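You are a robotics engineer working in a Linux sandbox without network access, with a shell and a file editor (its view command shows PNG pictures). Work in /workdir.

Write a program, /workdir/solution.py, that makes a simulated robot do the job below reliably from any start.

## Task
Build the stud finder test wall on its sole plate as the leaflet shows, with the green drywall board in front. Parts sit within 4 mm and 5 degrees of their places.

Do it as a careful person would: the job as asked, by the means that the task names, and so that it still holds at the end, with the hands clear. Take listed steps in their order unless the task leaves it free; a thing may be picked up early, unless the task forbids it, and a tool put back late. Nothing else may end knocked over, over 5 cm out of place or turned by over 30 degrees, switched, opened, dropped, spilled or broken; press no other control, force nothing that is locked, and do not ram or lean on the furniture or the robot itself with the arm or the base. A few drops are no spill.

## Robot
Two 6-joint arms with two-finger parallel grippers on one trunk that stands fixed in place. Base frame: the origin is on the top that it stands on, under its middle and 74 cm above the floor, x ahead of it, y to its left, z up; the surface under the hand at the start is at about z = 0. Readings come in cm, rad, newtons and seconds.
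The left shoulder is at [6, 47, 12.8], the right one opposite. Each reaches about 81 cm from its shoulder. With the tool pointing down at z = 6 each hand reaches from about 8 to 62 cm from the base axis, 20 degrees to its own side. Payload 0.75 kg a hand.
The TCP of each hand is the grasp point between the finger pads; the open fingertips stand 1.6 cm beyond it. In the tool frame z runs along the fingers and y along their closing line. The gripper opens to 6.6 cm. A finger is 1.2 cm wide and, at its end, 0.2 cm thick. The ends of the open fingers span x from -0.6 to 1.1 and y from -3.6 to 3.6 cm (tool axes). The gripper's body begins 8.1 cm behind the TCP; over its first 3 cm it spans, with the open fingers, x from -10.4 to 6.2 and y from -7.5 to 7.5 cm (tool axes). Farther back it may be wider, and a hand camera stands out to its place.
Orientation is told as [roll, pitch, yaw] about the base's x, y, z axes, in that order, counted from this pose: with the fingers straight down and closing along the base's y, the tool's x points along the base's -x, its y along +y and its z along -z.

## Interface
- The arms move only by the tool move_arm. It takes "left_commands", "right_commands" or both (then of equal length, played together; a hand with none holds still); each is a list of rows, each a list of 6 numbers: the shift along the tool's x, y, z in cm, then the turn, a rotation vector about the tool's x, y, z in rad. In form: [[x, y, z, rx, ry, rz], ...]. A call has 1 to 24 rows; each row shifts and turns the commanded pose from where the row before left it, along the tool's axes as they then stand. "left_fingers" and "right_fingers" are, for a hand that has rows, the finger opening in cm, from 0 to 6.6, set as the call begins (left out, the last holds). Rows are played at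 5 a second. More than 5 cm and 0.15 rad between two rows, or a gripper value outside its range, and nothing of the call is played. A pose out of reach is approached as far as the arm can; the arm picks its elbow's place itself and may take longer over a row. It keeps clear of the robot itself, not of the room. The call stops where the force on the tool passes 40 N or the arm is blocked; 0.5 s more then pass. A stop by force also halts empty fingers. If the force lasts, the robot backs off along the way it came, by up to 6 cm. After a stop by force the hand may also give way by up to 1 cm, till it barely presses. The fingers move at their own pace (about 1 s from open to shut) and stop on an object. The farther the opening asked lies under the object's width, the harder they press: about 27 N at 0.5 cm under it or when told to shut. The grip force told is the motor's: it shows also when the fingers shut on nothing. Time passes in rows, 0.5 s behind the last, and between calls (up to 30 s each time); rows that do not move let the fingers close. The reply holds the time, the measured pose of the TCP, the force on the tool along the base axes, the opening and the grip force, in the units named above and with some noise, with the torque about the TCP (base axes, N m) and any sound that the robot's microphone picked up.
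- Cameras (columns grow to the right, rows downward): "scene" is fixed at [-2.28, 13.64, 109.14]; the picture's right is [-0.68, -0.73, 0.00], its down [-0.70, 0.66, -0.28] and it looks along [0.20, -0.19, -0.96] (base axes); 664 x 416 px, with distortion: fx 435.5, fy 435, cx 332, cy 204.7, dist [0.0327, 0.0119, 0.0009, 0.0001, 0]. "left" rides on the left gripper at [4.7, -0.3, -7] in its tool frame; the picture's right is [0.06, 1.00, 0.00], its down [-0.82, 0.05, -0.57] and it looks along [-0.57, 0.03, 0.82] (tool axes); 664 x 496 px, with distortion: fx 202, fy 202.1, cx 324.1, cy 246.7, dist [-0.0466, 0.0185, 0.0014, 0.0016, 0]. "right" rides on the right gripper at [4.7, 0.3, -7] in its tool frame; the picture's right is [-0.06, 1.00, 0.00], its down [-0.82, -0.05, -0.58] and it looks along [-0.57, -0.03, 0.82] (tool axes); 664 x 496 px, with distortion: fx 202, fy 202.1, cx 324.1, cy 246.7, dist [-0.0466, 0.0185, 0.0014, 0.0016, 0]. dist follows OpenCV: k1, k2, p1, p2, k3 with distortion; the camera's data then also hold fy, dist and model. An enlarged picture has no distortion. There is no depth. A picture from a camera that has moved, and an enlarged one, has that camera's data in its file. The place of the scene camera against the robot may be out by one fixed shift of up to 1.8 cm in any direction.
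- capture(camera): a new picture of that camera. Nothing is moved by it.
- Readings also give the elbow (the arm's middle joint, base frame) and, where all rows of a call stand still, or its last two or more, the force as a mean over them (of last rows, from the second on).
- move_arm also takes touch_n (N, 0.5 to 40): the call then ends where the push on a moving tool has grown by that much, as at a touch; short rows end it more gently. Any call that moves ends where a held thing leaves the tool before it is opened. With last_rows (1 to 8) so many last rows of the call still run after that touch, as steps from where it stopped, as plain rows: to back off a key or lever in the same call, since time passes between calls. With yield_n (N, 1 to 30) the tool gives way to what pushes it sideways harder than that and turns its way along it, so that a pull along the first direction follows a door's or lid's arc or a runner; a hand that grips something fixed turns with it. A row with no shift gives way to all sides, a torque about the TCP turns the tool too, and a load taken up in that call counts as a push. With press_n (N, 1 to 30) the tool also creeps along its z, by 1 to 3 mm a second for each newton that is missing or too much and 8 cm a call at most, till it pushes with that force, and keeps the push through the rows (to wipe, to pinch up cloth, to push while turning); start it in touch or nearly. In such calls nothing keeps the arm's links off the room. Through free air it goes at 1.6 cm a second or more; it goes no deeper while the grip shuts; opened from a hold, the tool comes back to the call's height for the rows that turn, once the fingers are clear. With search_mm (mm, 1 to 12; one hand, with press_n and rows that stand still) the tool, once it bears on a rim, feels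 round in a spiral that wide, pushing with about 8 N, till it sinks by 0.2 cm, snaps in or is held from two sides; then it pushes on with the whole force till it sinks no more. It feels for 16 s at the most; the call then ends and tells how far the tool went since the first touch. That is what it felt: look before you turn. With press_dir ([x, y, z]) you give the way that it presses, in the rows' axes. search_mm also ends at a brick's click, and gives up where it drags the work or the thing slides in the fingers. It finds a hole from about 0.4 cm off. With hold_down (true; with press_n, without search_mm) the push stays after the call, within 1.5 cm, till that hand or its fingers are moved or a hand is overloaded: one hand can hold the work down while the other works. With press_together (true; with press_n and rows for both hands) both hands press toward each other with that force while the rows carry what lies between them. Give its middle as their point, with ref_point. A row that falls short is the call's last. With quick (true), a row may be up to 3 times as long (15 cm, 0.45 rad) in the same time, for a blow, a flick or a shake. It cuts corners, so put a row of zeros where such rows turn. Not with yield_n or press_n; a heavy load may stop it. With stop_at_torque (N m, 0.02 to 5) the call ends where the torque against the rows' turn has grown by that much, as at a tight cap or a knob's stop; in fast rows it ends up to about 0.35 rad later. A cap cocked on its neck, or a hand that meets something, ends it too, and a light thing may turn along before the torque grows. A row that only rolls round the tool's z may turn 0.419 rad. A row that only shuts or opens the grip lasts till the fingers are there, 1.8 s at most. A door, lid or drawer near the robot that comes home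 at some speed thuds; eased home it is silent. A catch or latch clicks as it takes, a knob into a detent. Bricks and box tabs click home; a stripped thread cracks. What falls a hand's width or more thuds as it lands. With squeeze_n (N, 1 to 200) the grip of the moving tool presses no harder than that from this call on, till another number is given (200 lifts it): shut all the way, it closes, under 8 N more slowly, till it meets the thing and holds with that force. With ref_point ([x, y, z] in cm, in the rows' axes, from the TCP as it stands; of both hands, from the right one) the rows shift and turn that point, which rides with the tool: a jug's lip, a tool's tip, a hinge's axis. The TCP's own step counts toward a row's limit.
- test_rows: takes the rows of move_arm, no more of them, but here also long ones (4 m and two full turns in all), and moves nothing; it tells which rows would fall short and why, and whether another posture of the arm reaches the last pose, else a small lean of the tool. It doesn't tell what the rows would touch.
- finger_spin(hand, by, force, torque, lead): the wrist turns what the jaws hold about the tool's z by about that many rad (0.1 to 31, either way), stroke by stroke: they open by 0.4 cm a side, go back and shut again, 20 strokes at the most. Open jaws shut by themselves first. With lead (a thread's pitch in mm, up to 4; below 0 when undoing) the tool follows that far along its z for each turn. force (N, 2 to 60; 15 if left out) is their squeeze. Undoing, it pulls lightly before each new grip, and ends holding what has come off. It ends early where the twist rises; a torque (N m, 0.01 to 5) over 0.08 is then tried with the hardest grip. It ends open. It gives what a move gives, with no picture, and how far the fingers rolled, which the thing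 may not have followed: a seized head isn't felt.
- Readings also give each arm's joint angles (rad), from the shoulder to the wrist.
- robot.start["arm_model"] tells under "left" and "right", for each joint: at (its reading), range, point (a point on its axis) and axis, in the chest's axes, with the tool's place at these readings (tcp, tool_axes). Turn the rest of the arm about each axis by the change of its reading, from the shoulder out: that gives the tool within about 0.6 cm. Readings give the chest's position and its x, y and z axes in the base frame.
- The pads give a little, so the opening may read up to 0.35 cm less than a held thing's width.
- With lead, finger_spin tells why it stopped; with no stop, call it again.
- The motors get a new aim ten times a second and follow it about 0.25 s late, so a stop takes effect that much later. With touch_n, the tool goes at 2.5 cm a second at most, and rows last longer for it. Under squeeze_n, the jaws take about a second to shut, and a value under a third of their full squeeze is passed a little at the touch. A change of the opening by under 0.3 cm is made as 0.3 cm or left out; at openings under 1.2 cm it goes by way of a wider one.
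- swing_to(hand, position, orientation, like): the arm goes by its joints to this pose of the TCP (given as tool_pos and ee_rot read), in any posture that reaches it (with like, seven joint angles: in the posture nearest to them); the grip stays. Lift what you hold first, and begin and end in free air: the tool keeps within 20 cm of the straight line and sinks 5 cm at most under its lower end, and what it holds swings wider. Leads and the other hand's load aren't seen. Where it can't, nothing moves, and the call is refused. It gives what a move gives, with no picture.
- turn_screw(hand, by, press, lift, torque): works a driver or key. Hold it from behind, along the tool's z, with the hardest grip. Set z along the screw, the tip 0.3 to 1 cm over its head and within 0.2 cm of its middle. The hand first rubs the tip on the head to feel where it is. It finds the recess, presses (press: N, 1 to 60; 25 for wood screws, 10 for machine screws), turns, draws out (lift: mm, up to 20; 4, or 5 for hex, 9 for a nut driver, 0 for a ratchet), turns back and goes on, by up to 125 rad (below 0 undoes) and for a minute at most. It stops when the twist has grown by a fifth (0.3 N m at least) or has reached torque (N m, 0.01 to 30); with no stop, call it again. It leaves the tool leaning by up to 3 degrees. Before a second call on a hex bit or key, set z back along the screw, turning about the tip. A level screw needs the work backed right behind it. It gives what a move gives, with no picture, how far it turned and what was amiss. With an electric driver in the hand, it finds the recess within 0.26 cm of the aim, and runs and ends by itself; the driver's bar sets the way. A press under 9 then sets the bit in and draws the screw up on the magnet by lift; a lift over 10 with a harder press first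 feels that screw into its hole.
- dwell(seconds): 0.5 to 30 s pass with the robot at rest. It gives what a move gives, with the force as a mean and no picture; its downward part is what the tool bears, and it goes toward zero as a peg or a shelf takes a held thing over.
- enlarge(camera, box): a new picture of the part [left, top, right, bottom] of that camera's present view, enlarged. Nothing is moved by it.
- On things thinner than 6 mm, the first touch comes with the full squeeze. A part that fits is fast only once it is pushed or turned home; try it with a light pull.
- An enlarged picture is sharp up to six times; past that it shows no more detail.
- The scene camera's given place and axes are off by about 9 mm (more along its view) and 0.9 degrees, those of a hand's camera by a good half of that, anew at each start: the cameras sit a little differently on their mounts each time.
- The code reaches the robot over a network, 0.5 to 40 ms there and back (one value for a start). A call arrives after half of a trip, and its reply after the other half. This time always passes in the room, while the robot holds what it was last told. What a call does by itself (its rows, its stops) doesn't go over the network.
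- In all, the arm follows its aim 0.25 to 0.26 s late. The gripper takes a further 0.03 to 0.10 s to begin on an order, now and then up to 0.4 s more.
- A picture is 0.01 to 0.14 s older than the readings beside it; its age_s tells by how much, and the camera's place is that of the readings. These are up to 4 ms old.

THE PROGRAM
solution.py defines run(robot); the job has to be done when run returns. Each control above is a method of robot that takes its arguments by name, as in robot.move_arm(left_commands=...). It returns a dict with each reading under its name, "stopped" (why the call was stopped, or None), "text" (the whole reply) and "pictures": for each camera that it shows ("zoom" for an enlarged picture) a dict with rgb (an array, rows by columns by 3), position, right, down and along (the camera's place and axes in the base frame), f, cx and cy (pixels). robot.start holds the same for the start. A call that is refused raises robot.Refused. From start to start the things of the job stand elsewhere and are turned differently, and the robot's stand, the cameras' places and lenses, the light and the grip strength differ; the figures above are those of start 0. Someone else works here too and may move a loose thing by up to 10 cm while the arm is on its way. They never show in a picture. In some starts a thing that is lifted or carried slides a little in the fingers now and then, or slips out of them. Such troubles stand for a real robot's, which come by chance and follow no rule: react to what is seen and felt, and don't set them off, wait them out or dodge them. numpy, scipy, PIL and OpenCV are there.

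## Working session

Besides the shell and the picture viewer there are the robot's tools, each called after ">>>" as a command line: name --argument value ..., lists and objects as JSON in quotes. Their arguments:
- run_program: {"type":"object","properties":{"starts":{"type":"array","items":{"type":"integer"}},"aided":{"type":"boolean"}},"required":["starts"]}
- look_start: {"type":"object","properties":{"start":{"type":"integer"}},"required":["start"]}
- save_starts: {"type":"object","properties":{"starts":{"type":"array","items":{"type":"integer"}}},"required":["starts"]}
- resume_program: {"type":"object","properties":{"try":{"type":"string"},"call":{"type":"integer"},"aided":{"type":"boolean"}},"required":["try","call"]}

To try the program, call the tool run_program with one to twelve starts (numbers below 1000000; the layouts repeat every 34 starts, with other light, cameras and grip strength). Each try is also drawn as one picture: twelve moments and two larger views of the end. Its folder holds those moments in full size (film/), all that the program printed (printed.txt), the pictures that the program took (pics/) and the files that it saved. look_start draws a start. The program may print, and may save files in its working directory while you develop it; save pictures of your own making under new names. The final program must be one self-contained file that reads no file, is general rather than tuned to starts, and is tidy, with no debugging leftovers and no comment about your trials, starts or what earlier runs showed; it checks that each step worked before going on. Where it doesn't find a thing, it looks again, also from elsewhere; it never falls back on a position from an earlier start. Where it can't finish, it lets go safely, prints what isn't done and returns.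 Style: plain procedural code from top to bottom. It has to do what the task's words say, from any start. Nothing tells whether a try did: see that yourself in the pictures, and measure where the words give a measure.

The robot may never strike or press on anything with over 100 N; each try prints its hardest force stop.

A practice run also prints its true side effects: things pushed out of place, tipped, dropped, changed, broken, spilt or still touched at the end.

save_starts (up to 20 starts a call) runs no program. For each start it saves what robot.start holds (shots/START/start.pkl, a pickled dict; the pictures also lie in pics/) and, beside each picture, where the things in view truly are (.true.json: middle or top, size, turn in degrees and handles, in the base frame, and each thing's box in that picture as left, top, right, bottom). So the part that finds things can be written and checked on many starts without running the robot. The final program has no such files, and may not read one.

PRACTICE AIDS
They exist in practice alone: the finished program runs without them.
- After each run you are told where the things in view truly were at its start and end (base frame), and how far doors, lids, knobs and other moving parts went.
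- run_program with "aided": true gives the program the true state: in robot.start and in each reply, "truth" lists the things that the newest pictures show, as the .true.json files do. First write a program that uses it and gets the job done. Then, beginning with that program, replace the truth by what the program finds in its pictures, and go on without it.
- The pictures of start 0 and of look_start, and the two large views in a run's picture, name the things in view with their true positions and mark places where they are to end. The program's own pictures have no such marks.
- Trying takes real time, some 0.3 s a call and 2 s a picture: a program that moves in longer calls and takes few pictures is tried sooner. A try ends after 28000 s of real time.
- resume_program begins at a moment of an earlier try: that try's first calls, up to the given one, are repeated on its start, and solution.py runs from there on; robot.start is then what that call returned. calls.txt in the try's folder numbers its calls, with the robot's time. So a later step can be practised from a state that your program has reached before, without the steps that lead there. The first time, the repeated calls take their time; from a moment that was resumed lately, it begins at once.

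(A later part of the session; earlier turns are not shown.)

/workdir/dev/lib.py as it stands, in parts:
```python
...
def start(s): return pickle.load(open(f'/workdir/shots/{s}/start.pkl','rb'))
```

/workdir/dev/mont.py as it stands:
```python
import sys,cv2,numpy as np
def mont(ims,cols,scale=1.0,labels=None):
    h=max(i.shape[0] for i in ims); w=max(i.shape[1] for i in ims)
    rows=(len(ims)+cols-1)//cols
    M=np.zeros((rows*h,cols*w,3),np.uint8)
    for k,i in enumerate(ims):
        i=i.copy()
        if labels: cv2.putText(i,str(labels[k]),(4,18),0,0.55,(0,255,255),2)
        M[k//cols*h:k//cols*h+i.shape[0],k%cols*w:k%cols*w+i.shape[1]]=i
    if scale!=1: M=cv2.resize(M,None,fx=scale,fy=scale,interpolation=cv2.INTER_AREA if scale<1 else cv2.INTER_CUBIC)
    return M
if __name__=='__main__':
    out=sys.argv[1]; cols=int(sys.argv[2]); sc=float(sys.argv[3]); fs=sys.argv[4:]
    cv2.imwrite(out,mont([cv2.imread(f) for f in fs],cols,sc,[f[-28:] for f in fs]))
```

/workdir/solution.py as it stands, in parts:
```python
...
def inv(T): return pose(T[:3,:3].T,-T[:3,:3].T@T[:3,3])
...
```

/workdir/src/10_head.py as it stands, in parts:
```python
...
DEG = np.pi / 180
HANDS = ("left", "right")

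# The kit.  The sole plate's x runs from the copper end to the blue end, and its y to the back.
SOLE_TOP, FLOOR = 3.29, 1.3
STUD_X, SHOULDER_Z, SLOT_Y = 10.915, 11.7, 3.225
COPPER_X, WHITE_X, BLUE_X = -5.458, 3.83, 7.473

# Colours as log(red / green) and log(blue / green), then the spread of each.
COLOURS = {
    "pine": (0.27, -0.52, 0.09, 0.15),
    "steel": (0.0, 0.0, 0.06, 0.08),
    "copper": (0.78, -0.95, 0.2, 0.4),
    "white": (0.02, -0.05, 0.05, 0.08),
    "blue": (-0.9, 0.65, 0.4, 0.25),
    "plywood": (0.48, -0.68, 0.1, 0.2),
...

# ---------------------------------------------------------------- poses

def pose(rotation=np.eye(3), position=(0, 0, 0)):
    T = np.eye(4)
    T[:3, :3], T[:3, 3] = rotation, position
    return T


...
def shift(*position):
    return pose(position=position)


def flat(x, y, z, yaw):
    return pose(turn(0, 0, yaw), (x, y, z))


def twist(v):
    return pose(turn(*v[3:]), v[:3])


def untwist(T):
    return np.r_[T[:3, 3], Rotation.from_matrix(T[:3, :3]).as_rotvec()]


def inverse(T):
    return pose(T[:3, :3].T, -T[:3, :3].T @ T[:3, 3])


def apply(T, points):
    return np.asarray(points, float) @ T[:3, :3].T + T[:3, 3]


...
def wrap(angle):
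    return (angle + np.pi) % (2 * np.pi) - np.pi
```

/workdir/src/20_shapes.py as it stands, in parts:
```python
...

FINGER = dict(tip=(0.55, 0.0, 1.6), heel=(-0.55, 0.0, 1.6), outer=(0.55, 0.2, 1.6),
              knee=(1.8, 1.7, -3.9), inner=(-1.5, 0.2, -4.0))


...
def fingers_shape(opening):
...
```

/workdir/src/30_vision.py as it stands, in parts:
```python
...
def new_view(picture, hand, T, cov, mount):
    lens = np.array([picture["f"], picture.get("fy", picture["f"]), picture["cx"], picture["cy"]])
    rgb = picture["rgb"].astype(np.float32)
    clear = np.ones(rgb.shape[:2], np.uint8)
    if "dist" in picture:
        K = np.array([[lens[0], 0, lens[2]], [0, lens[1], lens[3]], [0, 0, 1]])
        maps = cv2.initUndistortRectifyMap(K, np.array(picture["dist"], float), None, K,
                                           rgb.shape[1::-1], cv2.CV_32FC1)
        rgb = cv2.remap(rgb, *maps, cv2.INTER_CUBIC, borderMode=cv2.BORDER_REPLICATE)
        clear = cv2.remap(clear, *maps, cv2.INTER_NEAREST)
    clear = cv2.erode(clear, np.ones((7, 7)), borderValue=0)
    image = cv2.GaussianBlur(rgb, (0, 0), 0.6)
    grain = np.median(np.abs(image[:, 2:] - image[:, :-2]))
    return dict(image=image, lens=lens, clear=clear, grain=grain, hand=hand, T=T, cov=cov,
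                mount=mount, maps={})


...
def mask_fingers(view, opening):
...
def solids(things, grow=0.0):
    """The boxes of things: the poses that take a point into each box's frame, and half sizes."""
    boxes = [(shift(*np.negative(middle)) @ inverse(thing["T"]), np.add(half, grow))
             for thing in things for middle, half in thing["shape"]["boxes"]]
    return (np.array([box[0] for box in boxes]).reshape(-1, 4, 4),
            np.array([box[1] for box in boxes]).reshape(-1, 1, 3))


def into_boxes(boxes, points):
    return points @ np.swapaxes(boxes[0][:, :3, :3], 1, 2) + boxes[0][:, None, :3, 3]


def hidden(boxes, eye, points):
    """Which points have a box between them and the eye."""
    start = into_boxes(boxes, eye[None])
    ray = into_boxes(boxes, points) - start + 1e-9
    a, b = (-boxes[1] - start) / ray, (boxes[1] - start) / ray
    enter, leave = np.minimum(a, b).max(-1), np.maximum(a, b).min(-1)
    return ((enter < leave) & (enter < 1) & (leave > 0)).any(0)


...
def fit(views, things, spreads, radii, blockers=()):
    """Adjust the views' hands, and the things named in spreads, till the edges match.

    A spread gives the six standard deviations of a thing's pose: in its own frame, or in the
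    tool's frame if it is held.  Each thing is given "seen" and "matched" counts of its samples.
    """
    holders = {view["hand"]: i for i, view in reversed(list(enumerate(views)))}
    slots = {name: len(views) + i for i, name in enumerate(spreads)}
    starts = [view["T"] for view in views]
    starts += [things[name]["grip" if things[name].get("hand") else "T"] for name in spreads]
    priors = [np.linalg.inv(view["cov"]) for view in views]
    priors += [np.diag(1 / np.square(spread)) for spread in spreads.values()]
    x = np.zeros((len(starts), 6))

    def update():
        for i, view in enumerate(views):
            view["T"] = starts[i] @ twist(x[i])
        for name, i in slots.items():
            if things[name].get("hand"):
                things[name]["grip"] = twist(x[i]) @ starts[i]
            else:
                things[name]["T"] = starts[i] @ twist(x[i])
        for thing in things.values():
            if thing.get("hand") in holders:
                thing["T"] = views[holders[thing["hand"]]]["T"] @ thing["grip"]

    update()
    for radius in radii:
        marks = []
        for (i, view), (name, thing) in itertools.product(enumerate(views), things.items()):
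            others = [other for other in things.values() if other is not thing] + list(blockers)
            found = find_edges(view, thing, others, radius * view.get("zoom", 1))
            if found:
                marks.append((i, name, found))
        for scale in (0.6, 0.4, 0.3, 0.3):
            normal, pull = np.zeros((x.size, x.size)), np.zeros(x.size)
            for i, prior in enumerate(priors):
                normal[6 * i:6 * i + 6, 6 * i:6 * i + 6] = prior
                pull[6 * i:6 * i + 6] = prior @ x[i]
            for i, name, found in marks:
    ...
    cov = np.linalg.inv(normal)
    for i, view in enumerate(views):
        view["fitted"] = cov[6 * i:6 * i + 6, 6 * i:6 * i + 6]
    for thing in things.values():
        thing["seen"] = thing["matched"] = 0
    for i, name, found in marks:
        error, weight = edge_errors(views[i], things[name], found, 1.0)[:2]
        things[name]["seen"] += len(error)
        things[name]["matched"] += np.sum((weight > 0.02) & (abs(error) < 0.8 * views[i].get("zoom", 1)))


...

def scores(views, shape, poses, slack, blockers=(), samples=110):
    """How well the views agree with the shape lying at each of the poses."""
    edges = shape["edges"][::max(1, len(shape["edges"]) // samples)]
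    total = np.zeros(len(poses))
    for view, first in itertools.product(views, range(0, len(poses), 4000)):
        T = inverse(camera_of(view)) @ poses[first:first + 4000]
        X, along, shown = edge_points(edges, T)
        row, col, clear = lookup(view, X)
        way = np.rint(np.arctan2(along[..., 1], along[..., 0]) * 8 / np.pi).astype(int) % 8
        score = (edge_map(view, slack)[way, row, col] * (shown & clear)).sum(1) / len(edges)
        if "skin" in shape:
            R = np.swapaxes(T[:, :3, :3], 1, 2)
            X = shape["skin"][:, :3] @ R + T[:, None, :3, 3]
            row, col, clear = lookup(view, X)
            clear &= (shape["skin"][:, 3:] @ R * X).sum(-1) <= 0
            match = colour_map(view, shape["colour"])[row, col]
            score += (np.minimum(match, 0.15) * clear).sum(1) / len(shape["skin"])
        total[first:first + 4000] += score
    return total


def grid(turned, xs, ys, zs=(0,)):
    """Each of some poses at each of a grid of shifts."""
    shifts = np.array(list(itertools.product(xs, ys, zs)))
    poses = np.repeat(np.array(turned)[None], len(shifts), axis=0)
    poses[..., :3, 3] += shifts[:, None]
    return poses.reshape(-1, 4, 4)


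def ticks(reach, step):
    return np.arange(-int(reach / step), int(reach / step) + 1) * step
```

View /tmp/m1.png

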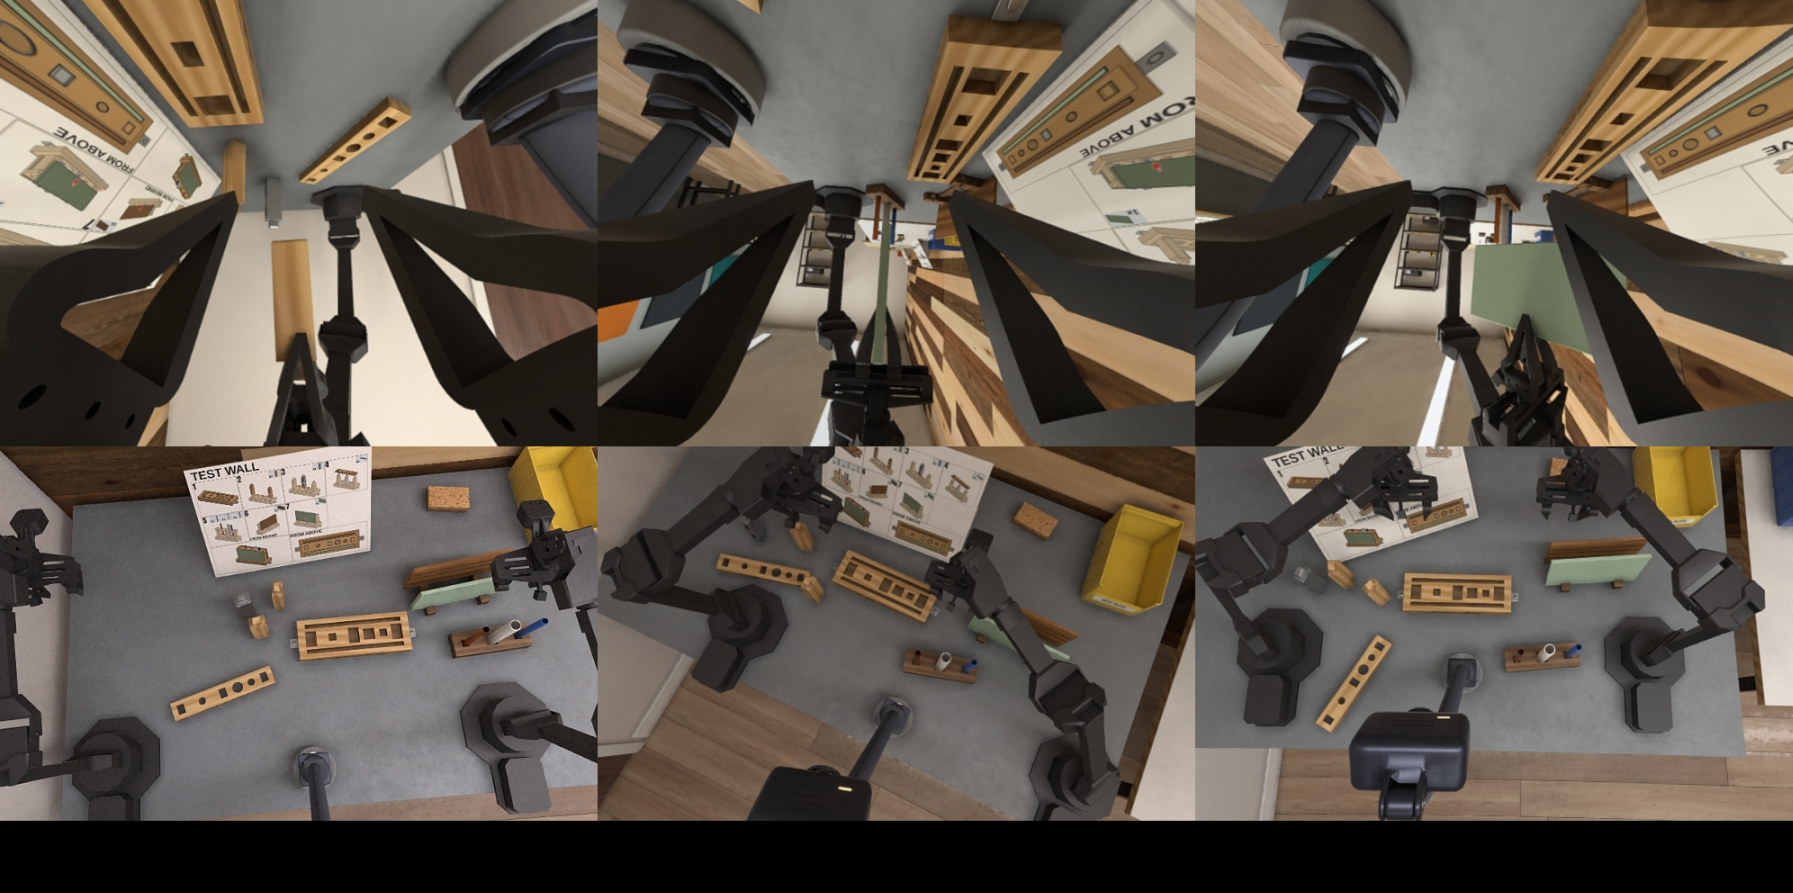

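```bash
cd /workdir
python - <<'E'
import re
p='/workdir/src/10_head.py'; s=open(p).read()
s=s.replace('''# ---------------------------------------------------------------- poses
''','''class Trouble(Exception):
    """A step did not go as planned."""


# ---------------------------------------------------------------- poses
''')
s=s.replace('''def flat(x, y, z, yaw):''','''def spin(axis, angle):
    """Turns about the x, y or z axis (0, 1, 2) by each of the angles."""
    T = np.zeros(np.shape(angle) + (4, 4)) + np.eye(4)
    a, b = (axis + 1) % 3, (axis + 2) % 3
    T[..., a, a] = T[..., b, b] = np.cos(angle)
    T[..., a, b], T[..., b, a] = -np.sin(angle), np.sin(angle)
    return T


def flat(x, y, z, yaw):''')
s=s.replace('''    return np.asarray(points, float) @ T[:3, :3].T + T[:3, 3]
''','''    if T.ndim == 2:
        return np.asarray(points, float) @ T[:3, :3].T + T[:3, 3]
    return np.asarray(points, float) @ np.swapaxes(T[..., :3, :3], -1, -2) + T[..., None, :3, 3]


def raised(T, height):
    return shift(0, 0, height) @ T
''')
s=s.replace('''HANDS = ("left", "right")
''','''HANDS = ("left", "right")
SIDE = {"left": 1, "right": -1}
OTHER = {"left": "right", "right": "left"}

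# The arms: link lengths, the crook of the upper arm, and each joint's range and friction.
SHOULDERS = {"left": (6, 47, 12.8), "right": (6, -47, 12.8)}
UPPER_ARM, FOREARM, WRIST, CROOK = 30.585, 30.0, 19.97, 0.196
LOWEST = np.array([-2.4, -1.7, CROOK + 0.16, -2.2, 0.22, -2.95])
HIGHEST = np.array([2.4, 1.17, 2.95, 2.2, 2.12, 2.95])
FRICTION = np.array([0.2, 0.48, 0.28, 0.0, 0.0, 0.05]) * DEG
DOWN = np.diag([-1.0, 1.0, -1.0, 1.0])
PAD = np.array([0.38, 0.0, 0.9])
WIDE_OPEN = 6.6
''')
open(p,'w').write(s)

p='/workdir/src/20_shapes.py'; s=open(p).read()
s=s.replace('''FINGER = dict(tip=(0.55, 0.0, 1.6), heel=(-0.55, 0.0, 1.6), outer=(0.55, 0.2, 1.6),
              knee=(1.8, 1.7, -3.9), inner=(-1.5, 0.2, -4.0))
''','''def solid(T, *spans):
    """A thing that is only an obstacle; each span is its x, y and z from and to."""
    spans = np.reshape(spans, (-1, 3, 2))
    return dict(T=T, shape=dict(boxes=[(span.mean(1), np.ptp(span, axis=1) / 2) for span in spans]))


def hand_solid(T, opening):
    spans = [(-10.4, 6.2, -7.5, 7.5, -13, -8.1), (-3.3, 3.3, -3.3, 3.3, -23, -13),
             (3.9, 5.5, -1.1, 1.1, -8.1, -6.8)]
    for left, right, thick, back, front in ((-0.3, 1.1, 0.45, 0.5, 1.55), (-0.6, 1.4, 0.95, -1, 0.5),
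                                            (-1, 1.8, 1.45, -2.5, -1), (-1.4, 2.2, 1.95, -4, -2.5),
                                            (-2, 2.6, 3.5, -8.1, -4)):
        spans += [(left, right, side * opening / 2, side * (opening / 2 + thick), back, front)
                  for side in (-1, 1)]
    return solid(T, *spans)


FINGER = dict(tip=(0.93, 0.0, 1.54), heel=(-0.17, 0.03, 1.52), outer=(0.92, 0.19, 1.54),
              knee=(2.18, 1.93, -3.96), inner=(-1.38, 0.19, -4.09))
''')
open(p,'w').write(s)

p='/workdir/src/30_vision.py'; s=open(p).read()
s=s.replace('''    return dict(image=image, lens=lens, clear=clear, grain=grain, hand=hand, T=T, cov=cov,
                mount=mount, maps={})''','''    return dict(image=image, lens=lens, clear=clear, grain=grain, hand=hand, T=T, prior=T, cov=cov,
                mount=mount, zoom=max(1, lens[0] / 300), maps={})''')
s=s.replace('view.get("zoom", 1)','view["zoom"]').replace('views[i].get("zoom", 1)','views[i]["zoom"]')
s=s.replace('starts = [view["T"] for view in views]','starts = [view["prior"] for view in views]')
s=s.replace('''    x = np.zeros((len(starts), 6))
''','''    x = np.zeros((len(starts), 6))
    x[:len(views)] = [untwist(inverse(view["prior"]) @ view["T"]) for view in views]
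''')
s=s.replace('slack, blockers=(), samples=110','slack, samples=110')
s=s.replace('''def into_boxes(boxes, points):
    return points @ np.swapaxes(boxes[0][:, :3, :3], 1, 2) + boxes[0][:, None, :3, 3]


''','').replace('into_boxes(boxes, eye[None])','apply(boxes[0], eye[None])').replace('into_boxes(boxes, points)','apply(boxes[0], points)')
open(p,'w').write(s)
E
cat > src/40_arms.py <<'E'
# ---------------------------------------------------------------- arms
# An arm is a dict with its joint readings "q" and the joints last commanded, "aim".  Its "errors"
# lead from the readings to the truth: a twist of the base, a lasting offset and a passing slack
# for each joint, and a twist of the tool.  They are estimated by a Kalman filter.

SLACK = np.array([0.25, 0.3, 0.3, 0.35, 0.35, 0.35]) * DEG


def new_arm(hand):
    spread = np.r_[1.5, 1.5, 0.4, np.array([0.4, 0.4, 1.5]) * DEG, np.full(6, 2 * DEG), SLACK,
                   0.15, 0.1, 0.2, np.full(3, 0.6 * DEG)]
    return dict(hand=hand, errors=np.zeros(24), cov=np.diag(spread ** 2), q=None, aim=None,
                play=np.zeros(6), in_step=False)


def links(hand, q):
    """Poses of the upper arm, the forearm and the tool at joint angles q."""
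    upper = shift(*SHOULDERS[hand]) @ spin(2, q[..., 0]) @ spin(1, q[..., 1] + CROOK)
    fore = upper @ shift(0, 0, UPPER_ARM) @ spin(1, q[..., 2] - CROOK)
    wrist = fore @ shift(0, 0, FOREARM) @ spin(2, q[..., 3]) @ spin(1, q[..., 4])
    return upper, fore, wrist @ spin(2, q[..., 5]) @ shift(0, 0, WRIST)


def solve(hand, T):
    """Joint angles, with the elbow up, that put the tool at T."""
    x, y, z = np.moveaxis(T[..., :3, 3] - WRIST * T[..., :3, 2] - SHOULDERS[hand], -1, 0)
    waist, reach = np.arctan2(y, x), np.sqrt(x * x + y * y + z * z)
    upper, fore = (np.arccos(z / reach) + sign * np.arccos(
        np.clip((a * a + reach ** 2 - b * b) / (2 * a * reach), -1, 1))
        for sign, a, b in ((-1, UPPER_ARM, FOREARM), (1, FOREARM, UPPER_ARM)))
    W = spin(1, -fore) @ spin(2, -waist) @ T
    return np.stack([waist, upper - CROOK, fore - upper + CROOK, np.arctan2(W[..., 1, 2], W[..., 0, 2]),
                     np.arccos(W[..., 2, 2].clip(-1, 1)), np.arctan2(W[..., 2, 1], -W[..., 2, 0])], -1)


def true_links(arm, q, errors=None):
    errors = arm["errors"] if errors is None else errors
    upper, fore, tool = links(arm["hand"], q + errors[6:12] + errors[12:18])
    base = twist(errors[:6])
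    return base @ upper, base @ fore, base @ tool @ twist(errors[18:])


def tool_of(arm):
    return true_links(arm, arm["q"])[2]


def joints_for(arm, T):
    """The readings at which the tool truly is at T; not a number where it cannot get there."""
    errors = arm["errors"]
    true = solve(arm["hand"], inverse(twist(errors[:6])) @ T @ inverse(twist(errors[18:])))
    q = true - errors[6:12] - errors[12:18]
    within = ((q > LOWEST) & (q < HIGHEST)).all(-1) & (true[..., 2] > LOWEST[2])
    return np.where(within[..., None], q, np.nan)


def droop(q):
    """How far the arm's weight pulls each joint past its aim."""
    upper, fore = np.sin(q[..., 1] + CROOK), np.sin(q[..., 1] + q[..., 2])
    none = 0 * upper
    return np.stack([none, 0.8 * upper + 0.65 * fore, 0.6 * fore, none, none, none], -1) * DEG


def take_reading(arm, q):
    """Note new readings; the further the joints went, the less of their old slack is left."""
    if arm["q"] is not None:
        kept = np.exp(-np.abs(q - arm["q"]).sum() / 1.2)
        arm["errors"][12:18] *= kept
        arm["cov"][12:18] *= kept
        arm["cov"][:, 12:18] *= kept
        arm["cov"][12:18, 12:18] += np.diag((1 - kept ** 2) * SLACK ** 2)
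    arm["q"] = q


def sensitivity(arm, q):
    """How the tool's true pose at q changes with each of the arm's errors."""
    back = inverse(true_links(arm, q)[2])
    return np.array([untwist(back @ true_links(arm, q, arm["errors"] + 1e-5 * e)[2]) / 1e-5
                     for e in np.eye(24)]).T


def expect(arm, view):
    """Give a view the pose at which the arm's errors put it, and that pose's covariance."""
    view["slopes"] = sensitivity(arm, view["q"])
    view["T"] = view["prior"] = true_links(arm, view["q"])[2]
    view["cov"] = view["slopes"] @ arm["cov"] @ view["slopes"].T
    view["cov"] += np.diag(np.square([0.01] * 3 + [0.03 * DEG] * 3))


def learn(arm, view):
    """Correct the arm's errors by what the fit of a view has shown."""
    gain = arm["cov"] @ view["slopes"].T @ np.linalg.inv(view["cov"])
    arm["errors"] += gain @ untwist(inverse(view["prior"]) @ view["T"])
    arm["cov"] -= gain @ (view["cov"] - view["fitted"]) @ gain.T
    arm["cov"] = (arm["cov"] + arm["cov"].T) / 2
    arm["cov"][12:18, 12:18] += np.eye(6) * (0.06 * DEG) ** 2
    for _ in range(2):
        arm["errors"] += gain @ untwist(inverse(true_links(arm, view["q"])[2]) @ view["T"])


def arm_solids(arm, q=None, opening=None):
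    upper, fore, tool = true_links(arm, arm["q"] if q is None else q)
    return [solid(upper, (-8, 3, -4.5, 4.5, -3, UPPER_ARM + 3)),
            solid(fore, (-3.3, 3.3, -3.5, 3.5, -3, FOREARM + 2)),
            hand_solid(tool, arm["opening"] if opening is None else opening)]


# ---------------------------------------------------------------- moving
# The world is a dict with the "robot", its "arms" and the "things" that have been found.

def read_tool(reply, hand):
    rotation = Rotation.from_euler("xyz", reply[hand + "_ee_rot"]).as_matrix()
    return pose(rotation, reply[hand + "_tool_pos"]) @ DOWN


def note(world, reply):
    for hand, arm in world["arms"].items():
        take_reading(arm, solve(hand, read_tool(reply, hand)))
        arm["opening"] = reply[hand + "_opening"]
    for thing in world["things"].values():
        if thing.get("hand"):
            thing["T"] = tool_of(world["arms"][thing["hand"]]) @ thing["grip"]


def play(world, hand, aims, opening=None, **options):
    """Send the hand through a list of joint aims."""
    arm = world["arms"][hand]
    poses = links(hand, np.vstack([arm["aim"], aims]))[2]
    rows = [untwist(inverse(a) @ b).tolist() for a, b in zip(poses, poses[1:])]
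    if opening is not None:
        options[hand + "_fingers"] = float(opening)
    lag = arm["aim"] - arm["q"]
    for first in range(0, len(rows), 24):
        reply = world["robot"].move_arm(**{hand + "_commands": rows[first:first + 24]}, **options)
        note(world, reply)
        if reply["stopped"]:
            arm.update(aim=arm["q"] - droop(arm["q"]), play=np.zeros(6), in_step=False)
            raise Trouble(f"the {hand} arm was stopped: {reply['stopped']}")
    arm["aim"] = np.array(aims[-1])
    arm["play"] = np.clip(arm["play"] + arm["aim"] - arm["q"] - lag, -FRICTION, FRICTION)


def rest(world, hand, rows=1, opening=None, **options):
    play(world, hand, [world["arms"][hand]["aim"]] * rows, opening, **options)


def swing(world, hand, q):
    """Go by the joints to a pose nearby, which sets the command afresh."""
    T = links(hand, q)[2]
    angles = Rotation.from_matrix((T @ DOWN)[:3, :3]).as_euler("xyz")
    reply = world["robot"].swing_to(hand=hand, position=T[:3, 3].tolist(), orientation=angles.tolist())
    note(world, reply)
    world["arms"][hand].update(aim=q, play=np.zeros(6), in_step=not reply["stopped"])


def pace(hand, path, step):
    """Aims along a path of joint angles, about step cm apart, that start and stop gently."""
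    places = links(hand, path)[2][:, :3, 3]
    lengths = np.maximum(np.linalg.norm(np.diff(places, axis=0), axis=1),
                         32 * np.abs(np.diff(path, axis=0)).sum(1) / 1.4)
    along = np.r_[0, np.cumsum(lengths + 1e-9)]
    count = int(along[-1] / step + 1.9 * min(1, along[-1] / step)) + 1
    speed = np.minimum(np.minimum(np.arange(count), np.arange(count)[::-1]) + 1, 3)
    marks = along[-1] * np.cumsum(speed) / speed.sum()
    return np.stack([np.interp(marks, along, joint) for joint in path.T], 1)


def between(A, B, count):
    """Poses on the straight way from A to B."""
    move = untwist(inverse(A) @ B)
    return np.array([A @ twist(move * share) for share in np.linspace(0, 1, count)])


def glide(world, hand, T, step=1.0, push=0.8 * DEG):
    """Move the tool straight to T.  Each joint is first taken through its dead band, and none is
    aimed further than push beyond that, so that whatever is in the way is only pressed lightly."""
    arm = world["arms"][hand]
    path = joints_for(arm, between(tool_of(arm), T, 8))
    path[0] = arm["q"]
    if np.isnan(path).any():
        raise Trouble(f"the {hand} arm cannot reach")
    way = path[-1] - arm["q"]
    lead = np.where(abs(way) > 0.1 * DEG, np.sign(way) * FRICTION - arm["play"], 0)
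    most = FRICTION + push
    lead = np.clip(arm["aim"] + lead - arm["q"] + droop(arm["q"]), -most, most)
    aims = pace(hand, path, step)
    aims = aims - droop(aims) + lead
    play(world, hand, np.vstack([aims, aims[-1]]))


def miss(arm, T, points):
    """How far points that ride with the tool are from where T puts them: sideways and in height."""
    error = apply(tool_of(arm), points) - apply(T, points)
    return np.linalg.norm(error[:, :2], axis=1).max(), abs(error[:, 2]).max()


def settle(world, hand, T, sideways, height, points=(PAD,), tries=5, step=1.5):
    """Glide to T, and correct till the tool is that near; the demand eases with each try."""
    for attempt in range(tries):
        off = miss(world["arms"][hand], T, points)
        if off[0] < sideways * (1 + attempt / tries) and off[1] < height * (1 + attempt / tries):
            return
        glide(world, hand, T, step)


E
cat > src/50_paths.py <<'E'
# ---------------------------------------------------------------- paths

def surface(boxes, spacing):
    """Points on the faces of boxes."""
    points = []
    for middle, half in boxes:
        marks = [np.linspace(-1, 1, int(np.ceil(2 * abs(h) / spacing)) + 1) for h in half]
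        lattice = np.array(list(itertools.product(*marks)))
        points.append(middle + lattice[(abs(lattice) == 1).any(1)] * half)
    return np.vstack(points)


def obstacles(world, hand, without=()):
    """Boxes for the room, the robot, and the things that this hand does not hold."""
    things = [thing for name, thing in world["things"].items()
              if name not in without and thing.get("hand") != hand]
    left, right = (max([57] + [side * thing["T"][1, 3] + 22 for thing in things]) for side in (1, -1))
    room = solid(np.eye(4), (-99, 99, -99, 99, -99, 0), (-99, 99, left, 199, 0, 99),
                 (-99, 99, -199, -right, 0, 99), (-6, 6, -6, 6, 0, 7), (-16, 3, -3, 3, 0, 60),
                 (-25, 3, -10, 10, 50, 80), (-12, 16, 37, 57, 0, 10), (-12, 16, -57, -37, 0, 10))
    return solids(things + [room] + arm_solids(world["arms"][OTHER[hand]]))


def outline_of_hand(world, hand, opening):
    """Points on the hand and on what it holds, in the tool frame."""
    points = [surface(hand_solid(None, opening)["shape"]["boxes"], 2.4)]
    points += [apply(thing["grip"], surface(thing["shape"]["boxes"], 2.0))
               for thing in world["things"].values() if thing.get("hand") == hand]
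    return np.vstack(points)


def distances(boxes, points):
    """The distance of each point from the nearest of the boxes; below zero within one."""
    middle = (points.min(0) + points.max(0)) / 2
    away = np.linalg.norm(np.maximum(abs(apply(boxes[0], middle[None])) - boxes[1], 0), axis=-1)[:, 0]
    near = away <= max(away.min(), np.linalg.norm(points - middle, axis=1).max() + 9)
    outside = abs(apply(boxes[0][near], points)) - boxes[1][near]
    return (np.linalg.norm(np.maximum(outside, 0), axis=-1) + np.minimum(outside.max(-1), 0)).min(0)


def clearance(arm, q, points, boxes):
    """The gap between the boxes and the arm with the points on its hand, at readings q."""
    upper, fore, tool = true_links(arm, q)
    bones = np.vstack([apply(upper, [(-2, 0, z) for z in (16, 21, 26, 31)]),
                       apply(fore, [(0, 0, z) for z in range(4, 31, 4)])])
    return min(distances(boxes, apply(tool, points)).min(), distances(boxes, bones).min() - 4.5)


def bearings(hand, T):
    """A tool pose as azimuth, radius and height about the shoulder, then yaw, lean and tilt."""
    x, y = T[:2, 3] - SHOULDERS[hand][:2]
    yaw, pitch, tilt = Rotation.from_matrix((T @ DOWN)[:3, :3]).as_euler("ZYX")
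    azimuth = np.arctan2(y, x)
    return np.array([azimuth, np.hypot(x, y), T[2, 3], wrap(yaw - azimuth), -pitch, tilt])


def from_bearings(hand, u):
    azimuth, radius, height, yaw, lean, tilt = np.moveaxis(np.asarray(u, float), -1, 0)
    T = spin(2, azimuth + yaw) @ spin(1, -lean) @ spin(0, tilt) @ DOWN
    T[..., :3, 3] = np.stack([radius * np.cos(azimuth), radius * np.sin(azimuth), height], -1)
    T[..., :2, 3] += SHOULDERS[hand][:2]
    return T


def span(a, b):
    return np.linalg.norm((b - a) * (45, 1, 1, 12, 15, 15), axis=-1)


def route(world, hand, goal, opening):
    """Legs of joint angles that take the tool to the goal, with what it holds kept upright."""
    arm = world["arms"][hand]
    boxes, points = obstacles(world, hand), outline_of_hand(world, hand, opening)
    ends = np.array([bearings(hand, tool_of(arm)), bearings(hand, goal)])
    end_joints = [arm["q"], joints_for(arm, goal)]
    if np.isnan(end_joints[1]).any():
        raise Trouble(f"the {hand} arm cannot reach")
    end_gaps = np.array([clearance(arm, q, points, boxes) for q in end_joints])

    def leg(a, b, margin):
        """The joints from a to b, if the gaps on the way keep to the margin or widen towards it."""
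        u = np.linspace(a, b, int(span(a, b) / 2) + 3)
        path = joints_for(arm, from_bearings(hand, u))
        path[span(u, ends[0]) < 1e-6] = arm["q"]
        if not (abs(np.diff(path, axis=0)) < 0.6).all():
            return None
        needed = np.minimum(margin, (end_gaps - 0.25 + 0.07 * margin * span(u[:, None], ends)).min(1))
        order = np.argsort(np.arange(len(u)) * 0.618 % 1)
        return path if all(clearance(arm, path[i], points, boxes) >= needed[i] for i in order) else None

    random = np.random.default_rng(0)
    for margin in (4.0, 2.5, 1.2):
        direct = leg(*ends, margin)
        if direct is not None:
            return [direct]
        vias = []
        for end, far in (ends, ends[::-1]):
            tries = end + random.uniform((-0.35, -18, -2, -0.3, 0, 0), (0.35, 4, 24, 0.3, 0, 0), (70, 6))
            tries[::2] = end + (tries[::2] - end) * (0.1, 0.6, 1, 0, 0, 0)
            tries = sorted(tries, key=lambda via: span(end, via) + span(via, far))
            vias.append([end] + [via for via in tries if leg(end, via, margin) is not None][:24])
        ways = [[ends[0], a, b, ends[1]] for a, b in itertools.product(*vias)]
        for way in sorted(ways, key=lambda way: span(np.array(way[1:]), np.array(way[:-1])).sum()):
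            if leg(way[1], way[2], margin) is not None:
                legs = [leg(a, b, margin) for a, b in zip(way, way[1:]) if span(a, b) > 1e-6]
                if all(path is not None for path in legs):
                    return legs
    raise Trouble(f"no free way for the {hand} arm")


def travel(world, hand, goal, opening=None):
    arm = world["arms"][hand]
    legs = route(world, hand, goal, max(arm["opening"], opening or 0))
    if not arm["in_step"]:
        swing(world, hand, arm["q"] - droop(arm["q"]))
    for path in legs:
        aims = pace(hand, np.vstack([arm["aim"], path[1:] - droop(path[1:])]), 3.6)
        play(world, hand, np.vstack([aims] + [aims[-1]] * 2 * (path is legs[-1])), opening)


def station(hand, inward, radius, height, lean):
    """A pose with the hand turned inward, by that many degrees, from straight ahead."""
    return from_bearings(hand, (-SIDE[hand] * inward * DEG, radius, height, 0, lean * DEG, 0))


def park(world, hand):
    travel(world, hand, station(hand, 15, 22, 37, 0), WIDE_OPEN)


E
cat > src/60_seeing.py <<'E'
# ---------------------------------------------------------------- finding things

def camera_pose(picture):
    left, _, right = np.linalg.svd(np.stack([picture[k] for k in ("right", "down", "along")], 1))
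    return pose(left @ right, picture["position"])


def calibrate_mount(arm, start):
    """Find where the hand's camera sits against the fingers, which it always has in view."""
    hand, picture = arm["hand"], start["pictures"][arm["hand"]]
    arm["told mount"] = inverse(read_tool(start, hand)) @ camera_pose(picture)
    view = new_view(picture, hand, np.eye(4), 1e-10 * np.eye(6), arm["told mount"])
    shape = fingers_shape(arm["opening"])
    poses = grid([np.eye(4)], ticks(1.4, 0.2), ticks(1.4, 0.2), ticks(1.8, 0.2))
    fingers = dict(shape=shape, hand=hand, grip=poses[scores([view], shape, poses, 3).argmax()])
    fit([view], {"fingers": fingers}, {"fingers": [0.5] * 3 + [0.4 * DEG] * 3}, (8, 5, 3, 2))
    arm["mount"] = inverse(fingers["grip"]) @ arm["told mount"]


def view_from(arm, picture):
    view = new_view(picture, arm["hand"], None, None, arm["mount"])
    view["q"] = solve(arm["hand"], camera_pose(picture) @ inverse(arm["told mount"]))
    mask_fingers(view, arm["opening"])
    expect(arm, view)
    return view


def look(world, hand):
    return view_from(world["arms"][hand], world["robot"].capture(camera=hand)["pictures"][hand])


E
cat > dev/debug.py <<'E'


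# ================================================================ development hooks
import pickle, time, traceback, copy
np.set_printoptions(precision=2, suppress=True, linewidth=200)
E
cat > dev/build.sh <<'E'
#!/bin/bash
# usage: build.sh [extra files appended]
cd /workdir; cat src/*.py "$@" > solution.py; python -m pyflakes solution.py 2>/dev/null; python -c "import ast;ast.parse(open('solution.py').read())"
E
chmod +x dev/build.sh
cat > dev/x_survey.py <<'E'
def run(robot):
    world = dict(robot=robot, arms={h: new_arm(h) for h in HANDS}, things={})
    note(world, robot.start); log=[]
    for hand, arm in world["arms"].items():
        calibrate_mount(arm, robot.start)
        swing(world, hand, solve(hand, raised(read_tool(robot.start, hand), 8)))
        park(world, hand)
    for hand, arm in world["arms"].items():
        for s in ((75,30,37,10),(45,32,37,18),(12,30,37,18),(15,22,37,0)):
            t=time.time(); travel(world, hand, station(hand,*s)); v=look(world,hand)
            print(hand,s,(v['q']-arm['aim'])/DEG,droop(v['q'])/DEG,time.time()-t)
E
dev/build.sh dev/debug.py dev/x_survey.py; cd dev; python - <<'E'
from lib import *
for s in range(0,34,3):
    st=start(s); print(s,[ (st[h+'_tool_pos'], np.round(solve(h,read_tool(st,h)),2).tolist()) for h in HANDS])
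E
```

```text
0 [([28.68, 1.57, 21.68], [-1.11, 0.62, 0.69, -0.0, 1.86, -1.1]), ([38.37, -36.57, 22.01], [0.31, -0.05, 1.66, 0.0, 1.55, 0.31])]
3 [([34.71, 5.71, 21.66], [-0.96, 0.59, 0.74, -0.0, 1.84, -0.95]), ([33.78, -28.91, 26.43], [0.58, -0.08, 1.54, 0.0, 1.7, 0.57])]
6 [([35.04, 3.85, 21.66], [-0.98, 0.72, 0.5, -0.0, 1.94, -0.97]), ([40.12, -32.23, 21.91], [0.41, 0.06, 1.53, -0.0, 1.57, 0.41])]
9 [([28.72, 1.58, 21.69], [-1.11, 0.62, 0.68, 0.0, 1.86, -1.1]), ([37.21, -41.67, 31.41], [0.17, -0.09, 1.39, -0.0, 1.87, 0.17])]
12 [([30.55, 28.67, 28.41], [-0.64, -0.15, 1.55, 0.0, 1.76, -0.64]), ([34.44, -6.87, 21.73], [0.95, 0.53, 0.85, -0.0, 1.79, 0.95])]
15 [([28.69, 1.75, 21.67], [-1.11, 0.61, 0.7, 0.0, 1.85, -1.1]), ([39.04, -44.12, 29.65], [0.09, -0.06, 1.41, -0.0, 1.81, 0.09])]
18 [([28.72, -0.68, 21.63], [-1.13, 0.84, 0.28, -0.0, 2.05, -1.12]), ([25.67, -33.04, 34.93], [0.62, -0.3, 1.47, 0.0, 1.99, 0.61])]
21 [([34.78, 5.18, 21.67], [-0.97, 0.62, 0.68, -0.0, 1.86, -0.96]), ([33.24, -25.41, 25.81], [0.67, -0.02, 1.5, -0.0, 1.68, 0.67])]
24 [([39.64, 46.91, 28.82], [-0.0, -0.04, 1.42, 0.0, 1.78, 0.01]), ([28.4, -35.68, 29.58], [0.47, -0.32, 1.68, 0.0, 1.8, 0.47])]
27 [([39.63, 47.05, 28.57], [0.0, -0.05, 1.43, -0.0, 1.77, -0.0]), ([30.72, -28.49, 29.03], [0.64, -0.14, 1.52, -0.0, 1.78, 0.64])]
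30 [([34.37, 7.58, 21.72], [-0.95, 0.5, 0.9, -0.0, 1.77, -0.94]), ([37.78, -31.49, 26.21], [0.46, -0.0, 1.46, -0.0, 1.7, 0.45])]
33 [([39.52, 47.13, 23.9], [0.0, -0.07, 1.61, 0.0, 1.62, 0.0]), ([30.53, -43.19, 24.69], [0.16, -0.35, 1.87, -0.0, 1.64, 0.16])]
```

```bash
cd /workdir && sed -i 's|swing(world, hand, solve(hand, raised(read_tool(robot.start, hand), 8)))|swing(world, hand, arm["q"] + (0, -0.22, 0.06, 0, 0.06, 0))|' dev/x_survey.py && dev/build.sh dev/debug.py dev/x_survey.py
```

```text
(no output)
```

>>> run_program --starts '[7,11]' --aided true

```text
start 7: the program ran to its end; ended at 55 s after 30 calls; force stops 0; side effects: none; picture: runs/009_start7/film.png
truly, at the start (base frame, cm): pine stud middle [20.8, 33.4, 6.7], turned -89.0 degrees; steel stud middle [30.0, 56.8, 6.7], turned -80.0 degrees; pine stud middle [32.9, 43.0, 6.7], turned 18.0 degrees; top plate middle [20.8, 50.2, 0.9], turned -77.0 degrees; copper pipe middle [15.3, 0.7, 8.5], turned -74.0 degrees; white pipe middle [17.1, -5.6, 8.5], turned -74.0 degrees; blue conduit middle [18.9, -11.8, 8.5], turned -74.0 degrees; drywall board middle [30.3, -19.7, 7.3], turned -92.0 degrees; plywood board middle [36.3, -19.9, 7.3], turned -92.0 degrees; pipe block middle [17.1, -5.6, 1.5], turned -74.0 degrees; board stand middle [33.3, -19.8, 1.3], turned -92.0 degrees; test wall leaflet middle [54.1, 23.8, 13.3], turned -87.0 degrees; sanding block middle [67.0, -13.0, 1.5], turned -98.0 degrees
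truly, at the end (base frame, cm): pine stud middle [20.8, 33.4, 6.7], turned -89.0 degrees; steel stud middle [30.0, 56.8, 6.7], turned -80.0 degrees; pine stud middle [32.9, 43.0, 6.7], turned 18.0 degrees; top plate middle [20.8, 50.2, 0.9], turned -77.0 degrees; copper pipe middle [15.3, 0.7, 8.5], turned -74.0 degrees; white pipe middle [17.1, -5.6, 8.5], turned -74.0 degrees; blue conduit middle [18.9, -11.8, 8.5], turned -74.0 degrees; drywall board middle [30.3, -19.7, 7.3], turned -92.0 degrees; plywood board middle [36.3, -19.9, 7.3], turned -92.0 degrees; board stand middle [33.3, -19.8, 1.3], turned -92.0 degrees; test wall leaflet middle [54.1, 23.8, 13.3], turned -87.0 degrees
left (75, 30, 37, 10) [-0.24  0.82  0.18  0.2   0.26 -0.57] [-0.    0.58  0.54 -0.   -0.   -0.  ] 5.63103461265564
left (45, 32, 37, 18) [-0.48  0.77  0.2   0.09  0.2  -0.36] [-0.    0.56  0.54 -0.   -0.   -0.  ] 4.0878214836120605
left (12, 30, 37, 18) [ 0.09  0.9   0.18 -0.12 -0.06  0.08] [-0.    0.51  0.54 -0.   -0.   -0.  ] 3.4857823848724365
left (15, 22, 37, 0) [ 0.35 -0.01  0.3  -0.05  0.05 -0.57] [-0.    0.45  0.53 -0.   -0.   -0.  ] 2.5682830810546875
right (75, 30, 37, 10) [-0.35  0.71  0.33  0.12  0.03  0.19] [-0.    0.57  0.54 -0.   -0.   -0.  ] 3.606381416320801
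right (45, 32, 37, 18) [ 0.53  0.61  0.63 -0.08  0.09  0.05] [-0.    0.55  0.54 -0.   -0.   -0.  ] 2.1480042934417725
right (12, 30, 37, 18) [ 0.47  0.76  0.19 -0.1  -0.01 -0.09] [-0.    0.5   0.54 -0.   -0.   -0.  ] 3.958923578262329
right (15, 22, 37, 0) [-0.33  0.55  0.22  0.21 -0.1  -0.04] [-0.    0.46  0.53 -0.   -0.   -0.  ] 3.0669665336608887

start 11: the program ran to its end; ended at 52 s after 30 calls; force stops 0; side effects: none; picture: runs/009_start11/film.png
truly, at the start (base frame, cm): pine stud middle [42.1, 4.9, 6.7], turned -95.0 degrees; steel stud middle [40.1, 13.4, 6.7], turned -163.0 degrees; pine stud middle [34.4, 10.3, 6.7], turned -172.0 degrees; top plate middle [19.7, 20.7, 0.9], turned -74.0 degrees; copper pipe middle [26.5, -40.3, 8.5], turned -87.0 degrees; white pipe middle [26.8, -46.8, 8.5], turned -87.0 degrees; blue conduit middle [27.2, -53.3, 8.5], turned -87.0 degrees; drywall board middle [38.4, -40.2, 7.3], turned -83.0 degrees; plywood board middle [44.3, -39.5, 7.3], turned -83.0 degrees; pipe block middle [26.8, -46.8, 1.5], turned -87.0 degrees; board stand middle [41.4, -39.9, 1.3], turned -83.0 degrees; sanding block middle [67.0, -43.0, 1.5], turned -98.0 degrees
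truly, at the end (base frame, cm): pine stud middle [42.1, 4.9, 6.7], turned -95.0 degrees; steel stud middle [40.1, 13.4, 6.7], turned -163.0 degrees; pine stud middle [34.4, 10.3, 6.7], turned -172.0 degrees; top plate middle [19.7, 20.7, 0.9], turned -74.0 degrees; copper pipe middle [26.5, -40.3, 8.5], turned -87.0 degrees; white pipe middle [26.8, -46.8, 8.5], turned -87.0 degrees; blue conduit middle [27.2, -53.3, 8.5], turned -87.0 degrees; drywall board middle [38.4, -40.2, 7.3], turned -83.0 degrees; plywood board middle [44.3, -39.5, 7.3], turned -83.0 degrees; pipe block middle [26.8, -46.8, 1.5], turned -87.0 degrees; board stand middle [41.4, -39.9, 1.3], turned -83.0 degrees
left (75, 30, 37, 10) [ 0.14  1.12 -0.1   0.17  0.   -0.53] [-0.    0.58  0.54 -0.   -0.   -0.  ] 5.127468109130859
left (45, 32, 37, 18) [-0.35  0.99  0.04  0.05  0.27 -0.23] [-0.    0.56  0.54 -0.   -0.   -0.  ] 3.680528402328491
left (12, 30, 37, 18) [-0.59  0.94 -0.23  0.36  0.46 -0.33] [-0.    0.51  0.54 -0.   -0.   -0.  ] 3.7987778186798096
left (15, 22, 37, 0) [-0.14  0.24  0.11  0.16  0.19 -0.61] [-0.    0.45  0.53 -0.   -0.   -0.  ] 2.704124927520752
right (75, 30, 37, 10) [-0.63  0.64  0.45  0.25 -0.1   0.12] [-0.    0.57  0.54 -0.   -0.   -0.  ] 3.594588041305542
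right (45, 32, 37, 18) [ 0.03  0.83  0.21  0.18  0.26 -0.19] [-0.    0.56  0.54 -0.   -0.   -0.  ] 1.9333560466766357
right (12, 30, 37, 18) [ 0.16  0.84  0.12  0.33  0.11 -0.42] [-0.    0.51  0.54 -0.   -0.   -0.  ] 3.6801416873931885
right (15, 22, 37, 0) [-0.26  0.47  0.27 -0.04  0.11 -0.35] [-0.    0.46  0.53 -0.   -0.   -0.  ] 2.7645649909973145
```

```bash
cd /workdir; ls runs/009_start7/pics | head -40; python dev/mont.py /tmp/m1.png 4 0.62 $(ls runs/009_start7/pics/*.png | grep -v 000_)
```

```text
000_left.json
000_left.png
000_right.json
000_right.png
000_scene.json
000_scene.png
013_left.json
013_left.png
017_left.json
017_left.png
021_left.json
021_left.png
025_left.json
025_left.png
029_right.json
029_right.png
031_right.json
031_right.png
035_right.json
035_right.png
039_right.json
039_right.png
```

View /tmp/m1.png

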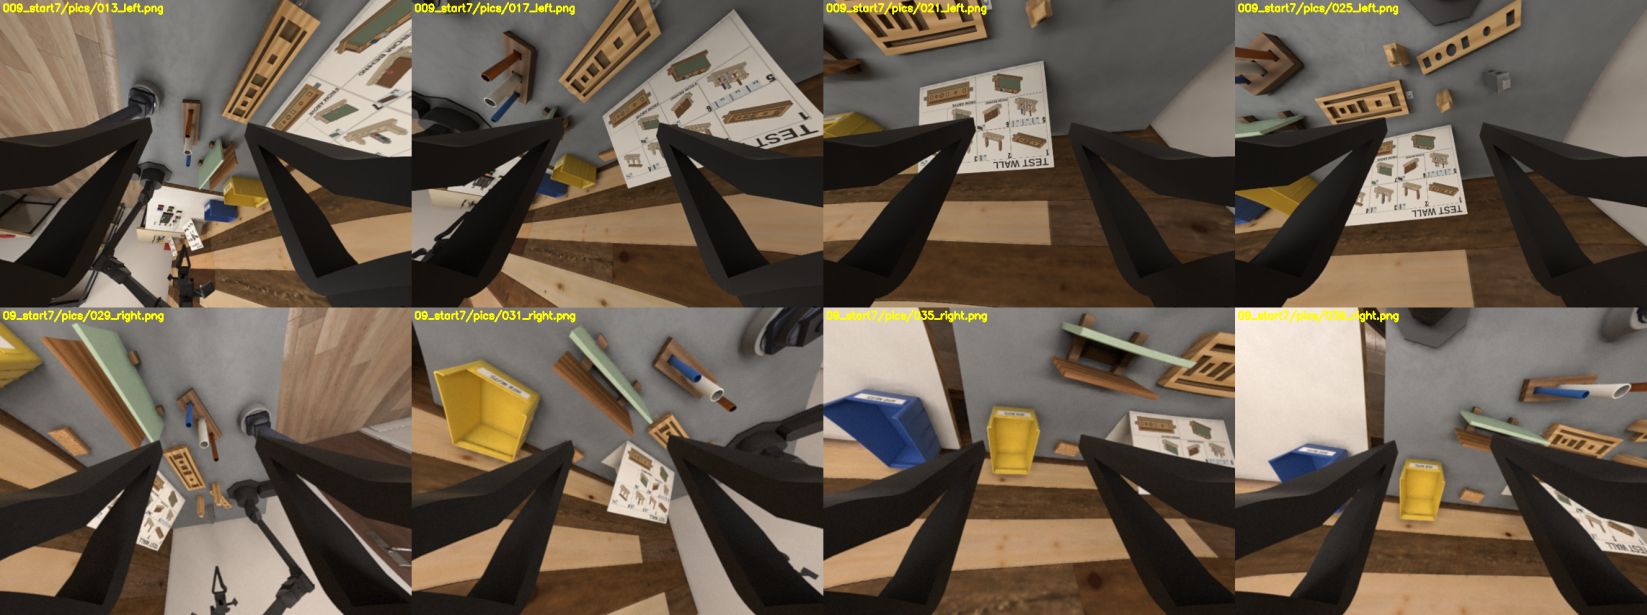

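```bash
cd /workdir && cat > dev/x_survey.py <<'E'
def run(robot):
    world = dict(robot=robot, arms={h: new_arm(h) for h in HANDS}, things={})
    note(world, robot.start); log=[]
    for hand, arm in world["arms"].items():
        calibrate_mount(arm, robot.start)
        swing(world, hand, arm["q"] + (0, -0.22, 0.06, 0, 0.06, 0))
        park(world, hand)
    for hand, arm in world["arms"].items():
        for s in ((75,26,37,-5),(48,33,37,0),(5,32,37,-8),(20,22,37,0)):
            travel(world, hand, station(hand,*s)); v=look(world,hand)
E
dev/build.sh dev/debug.py dev/x_survey.py
```

```text
(no output)
```

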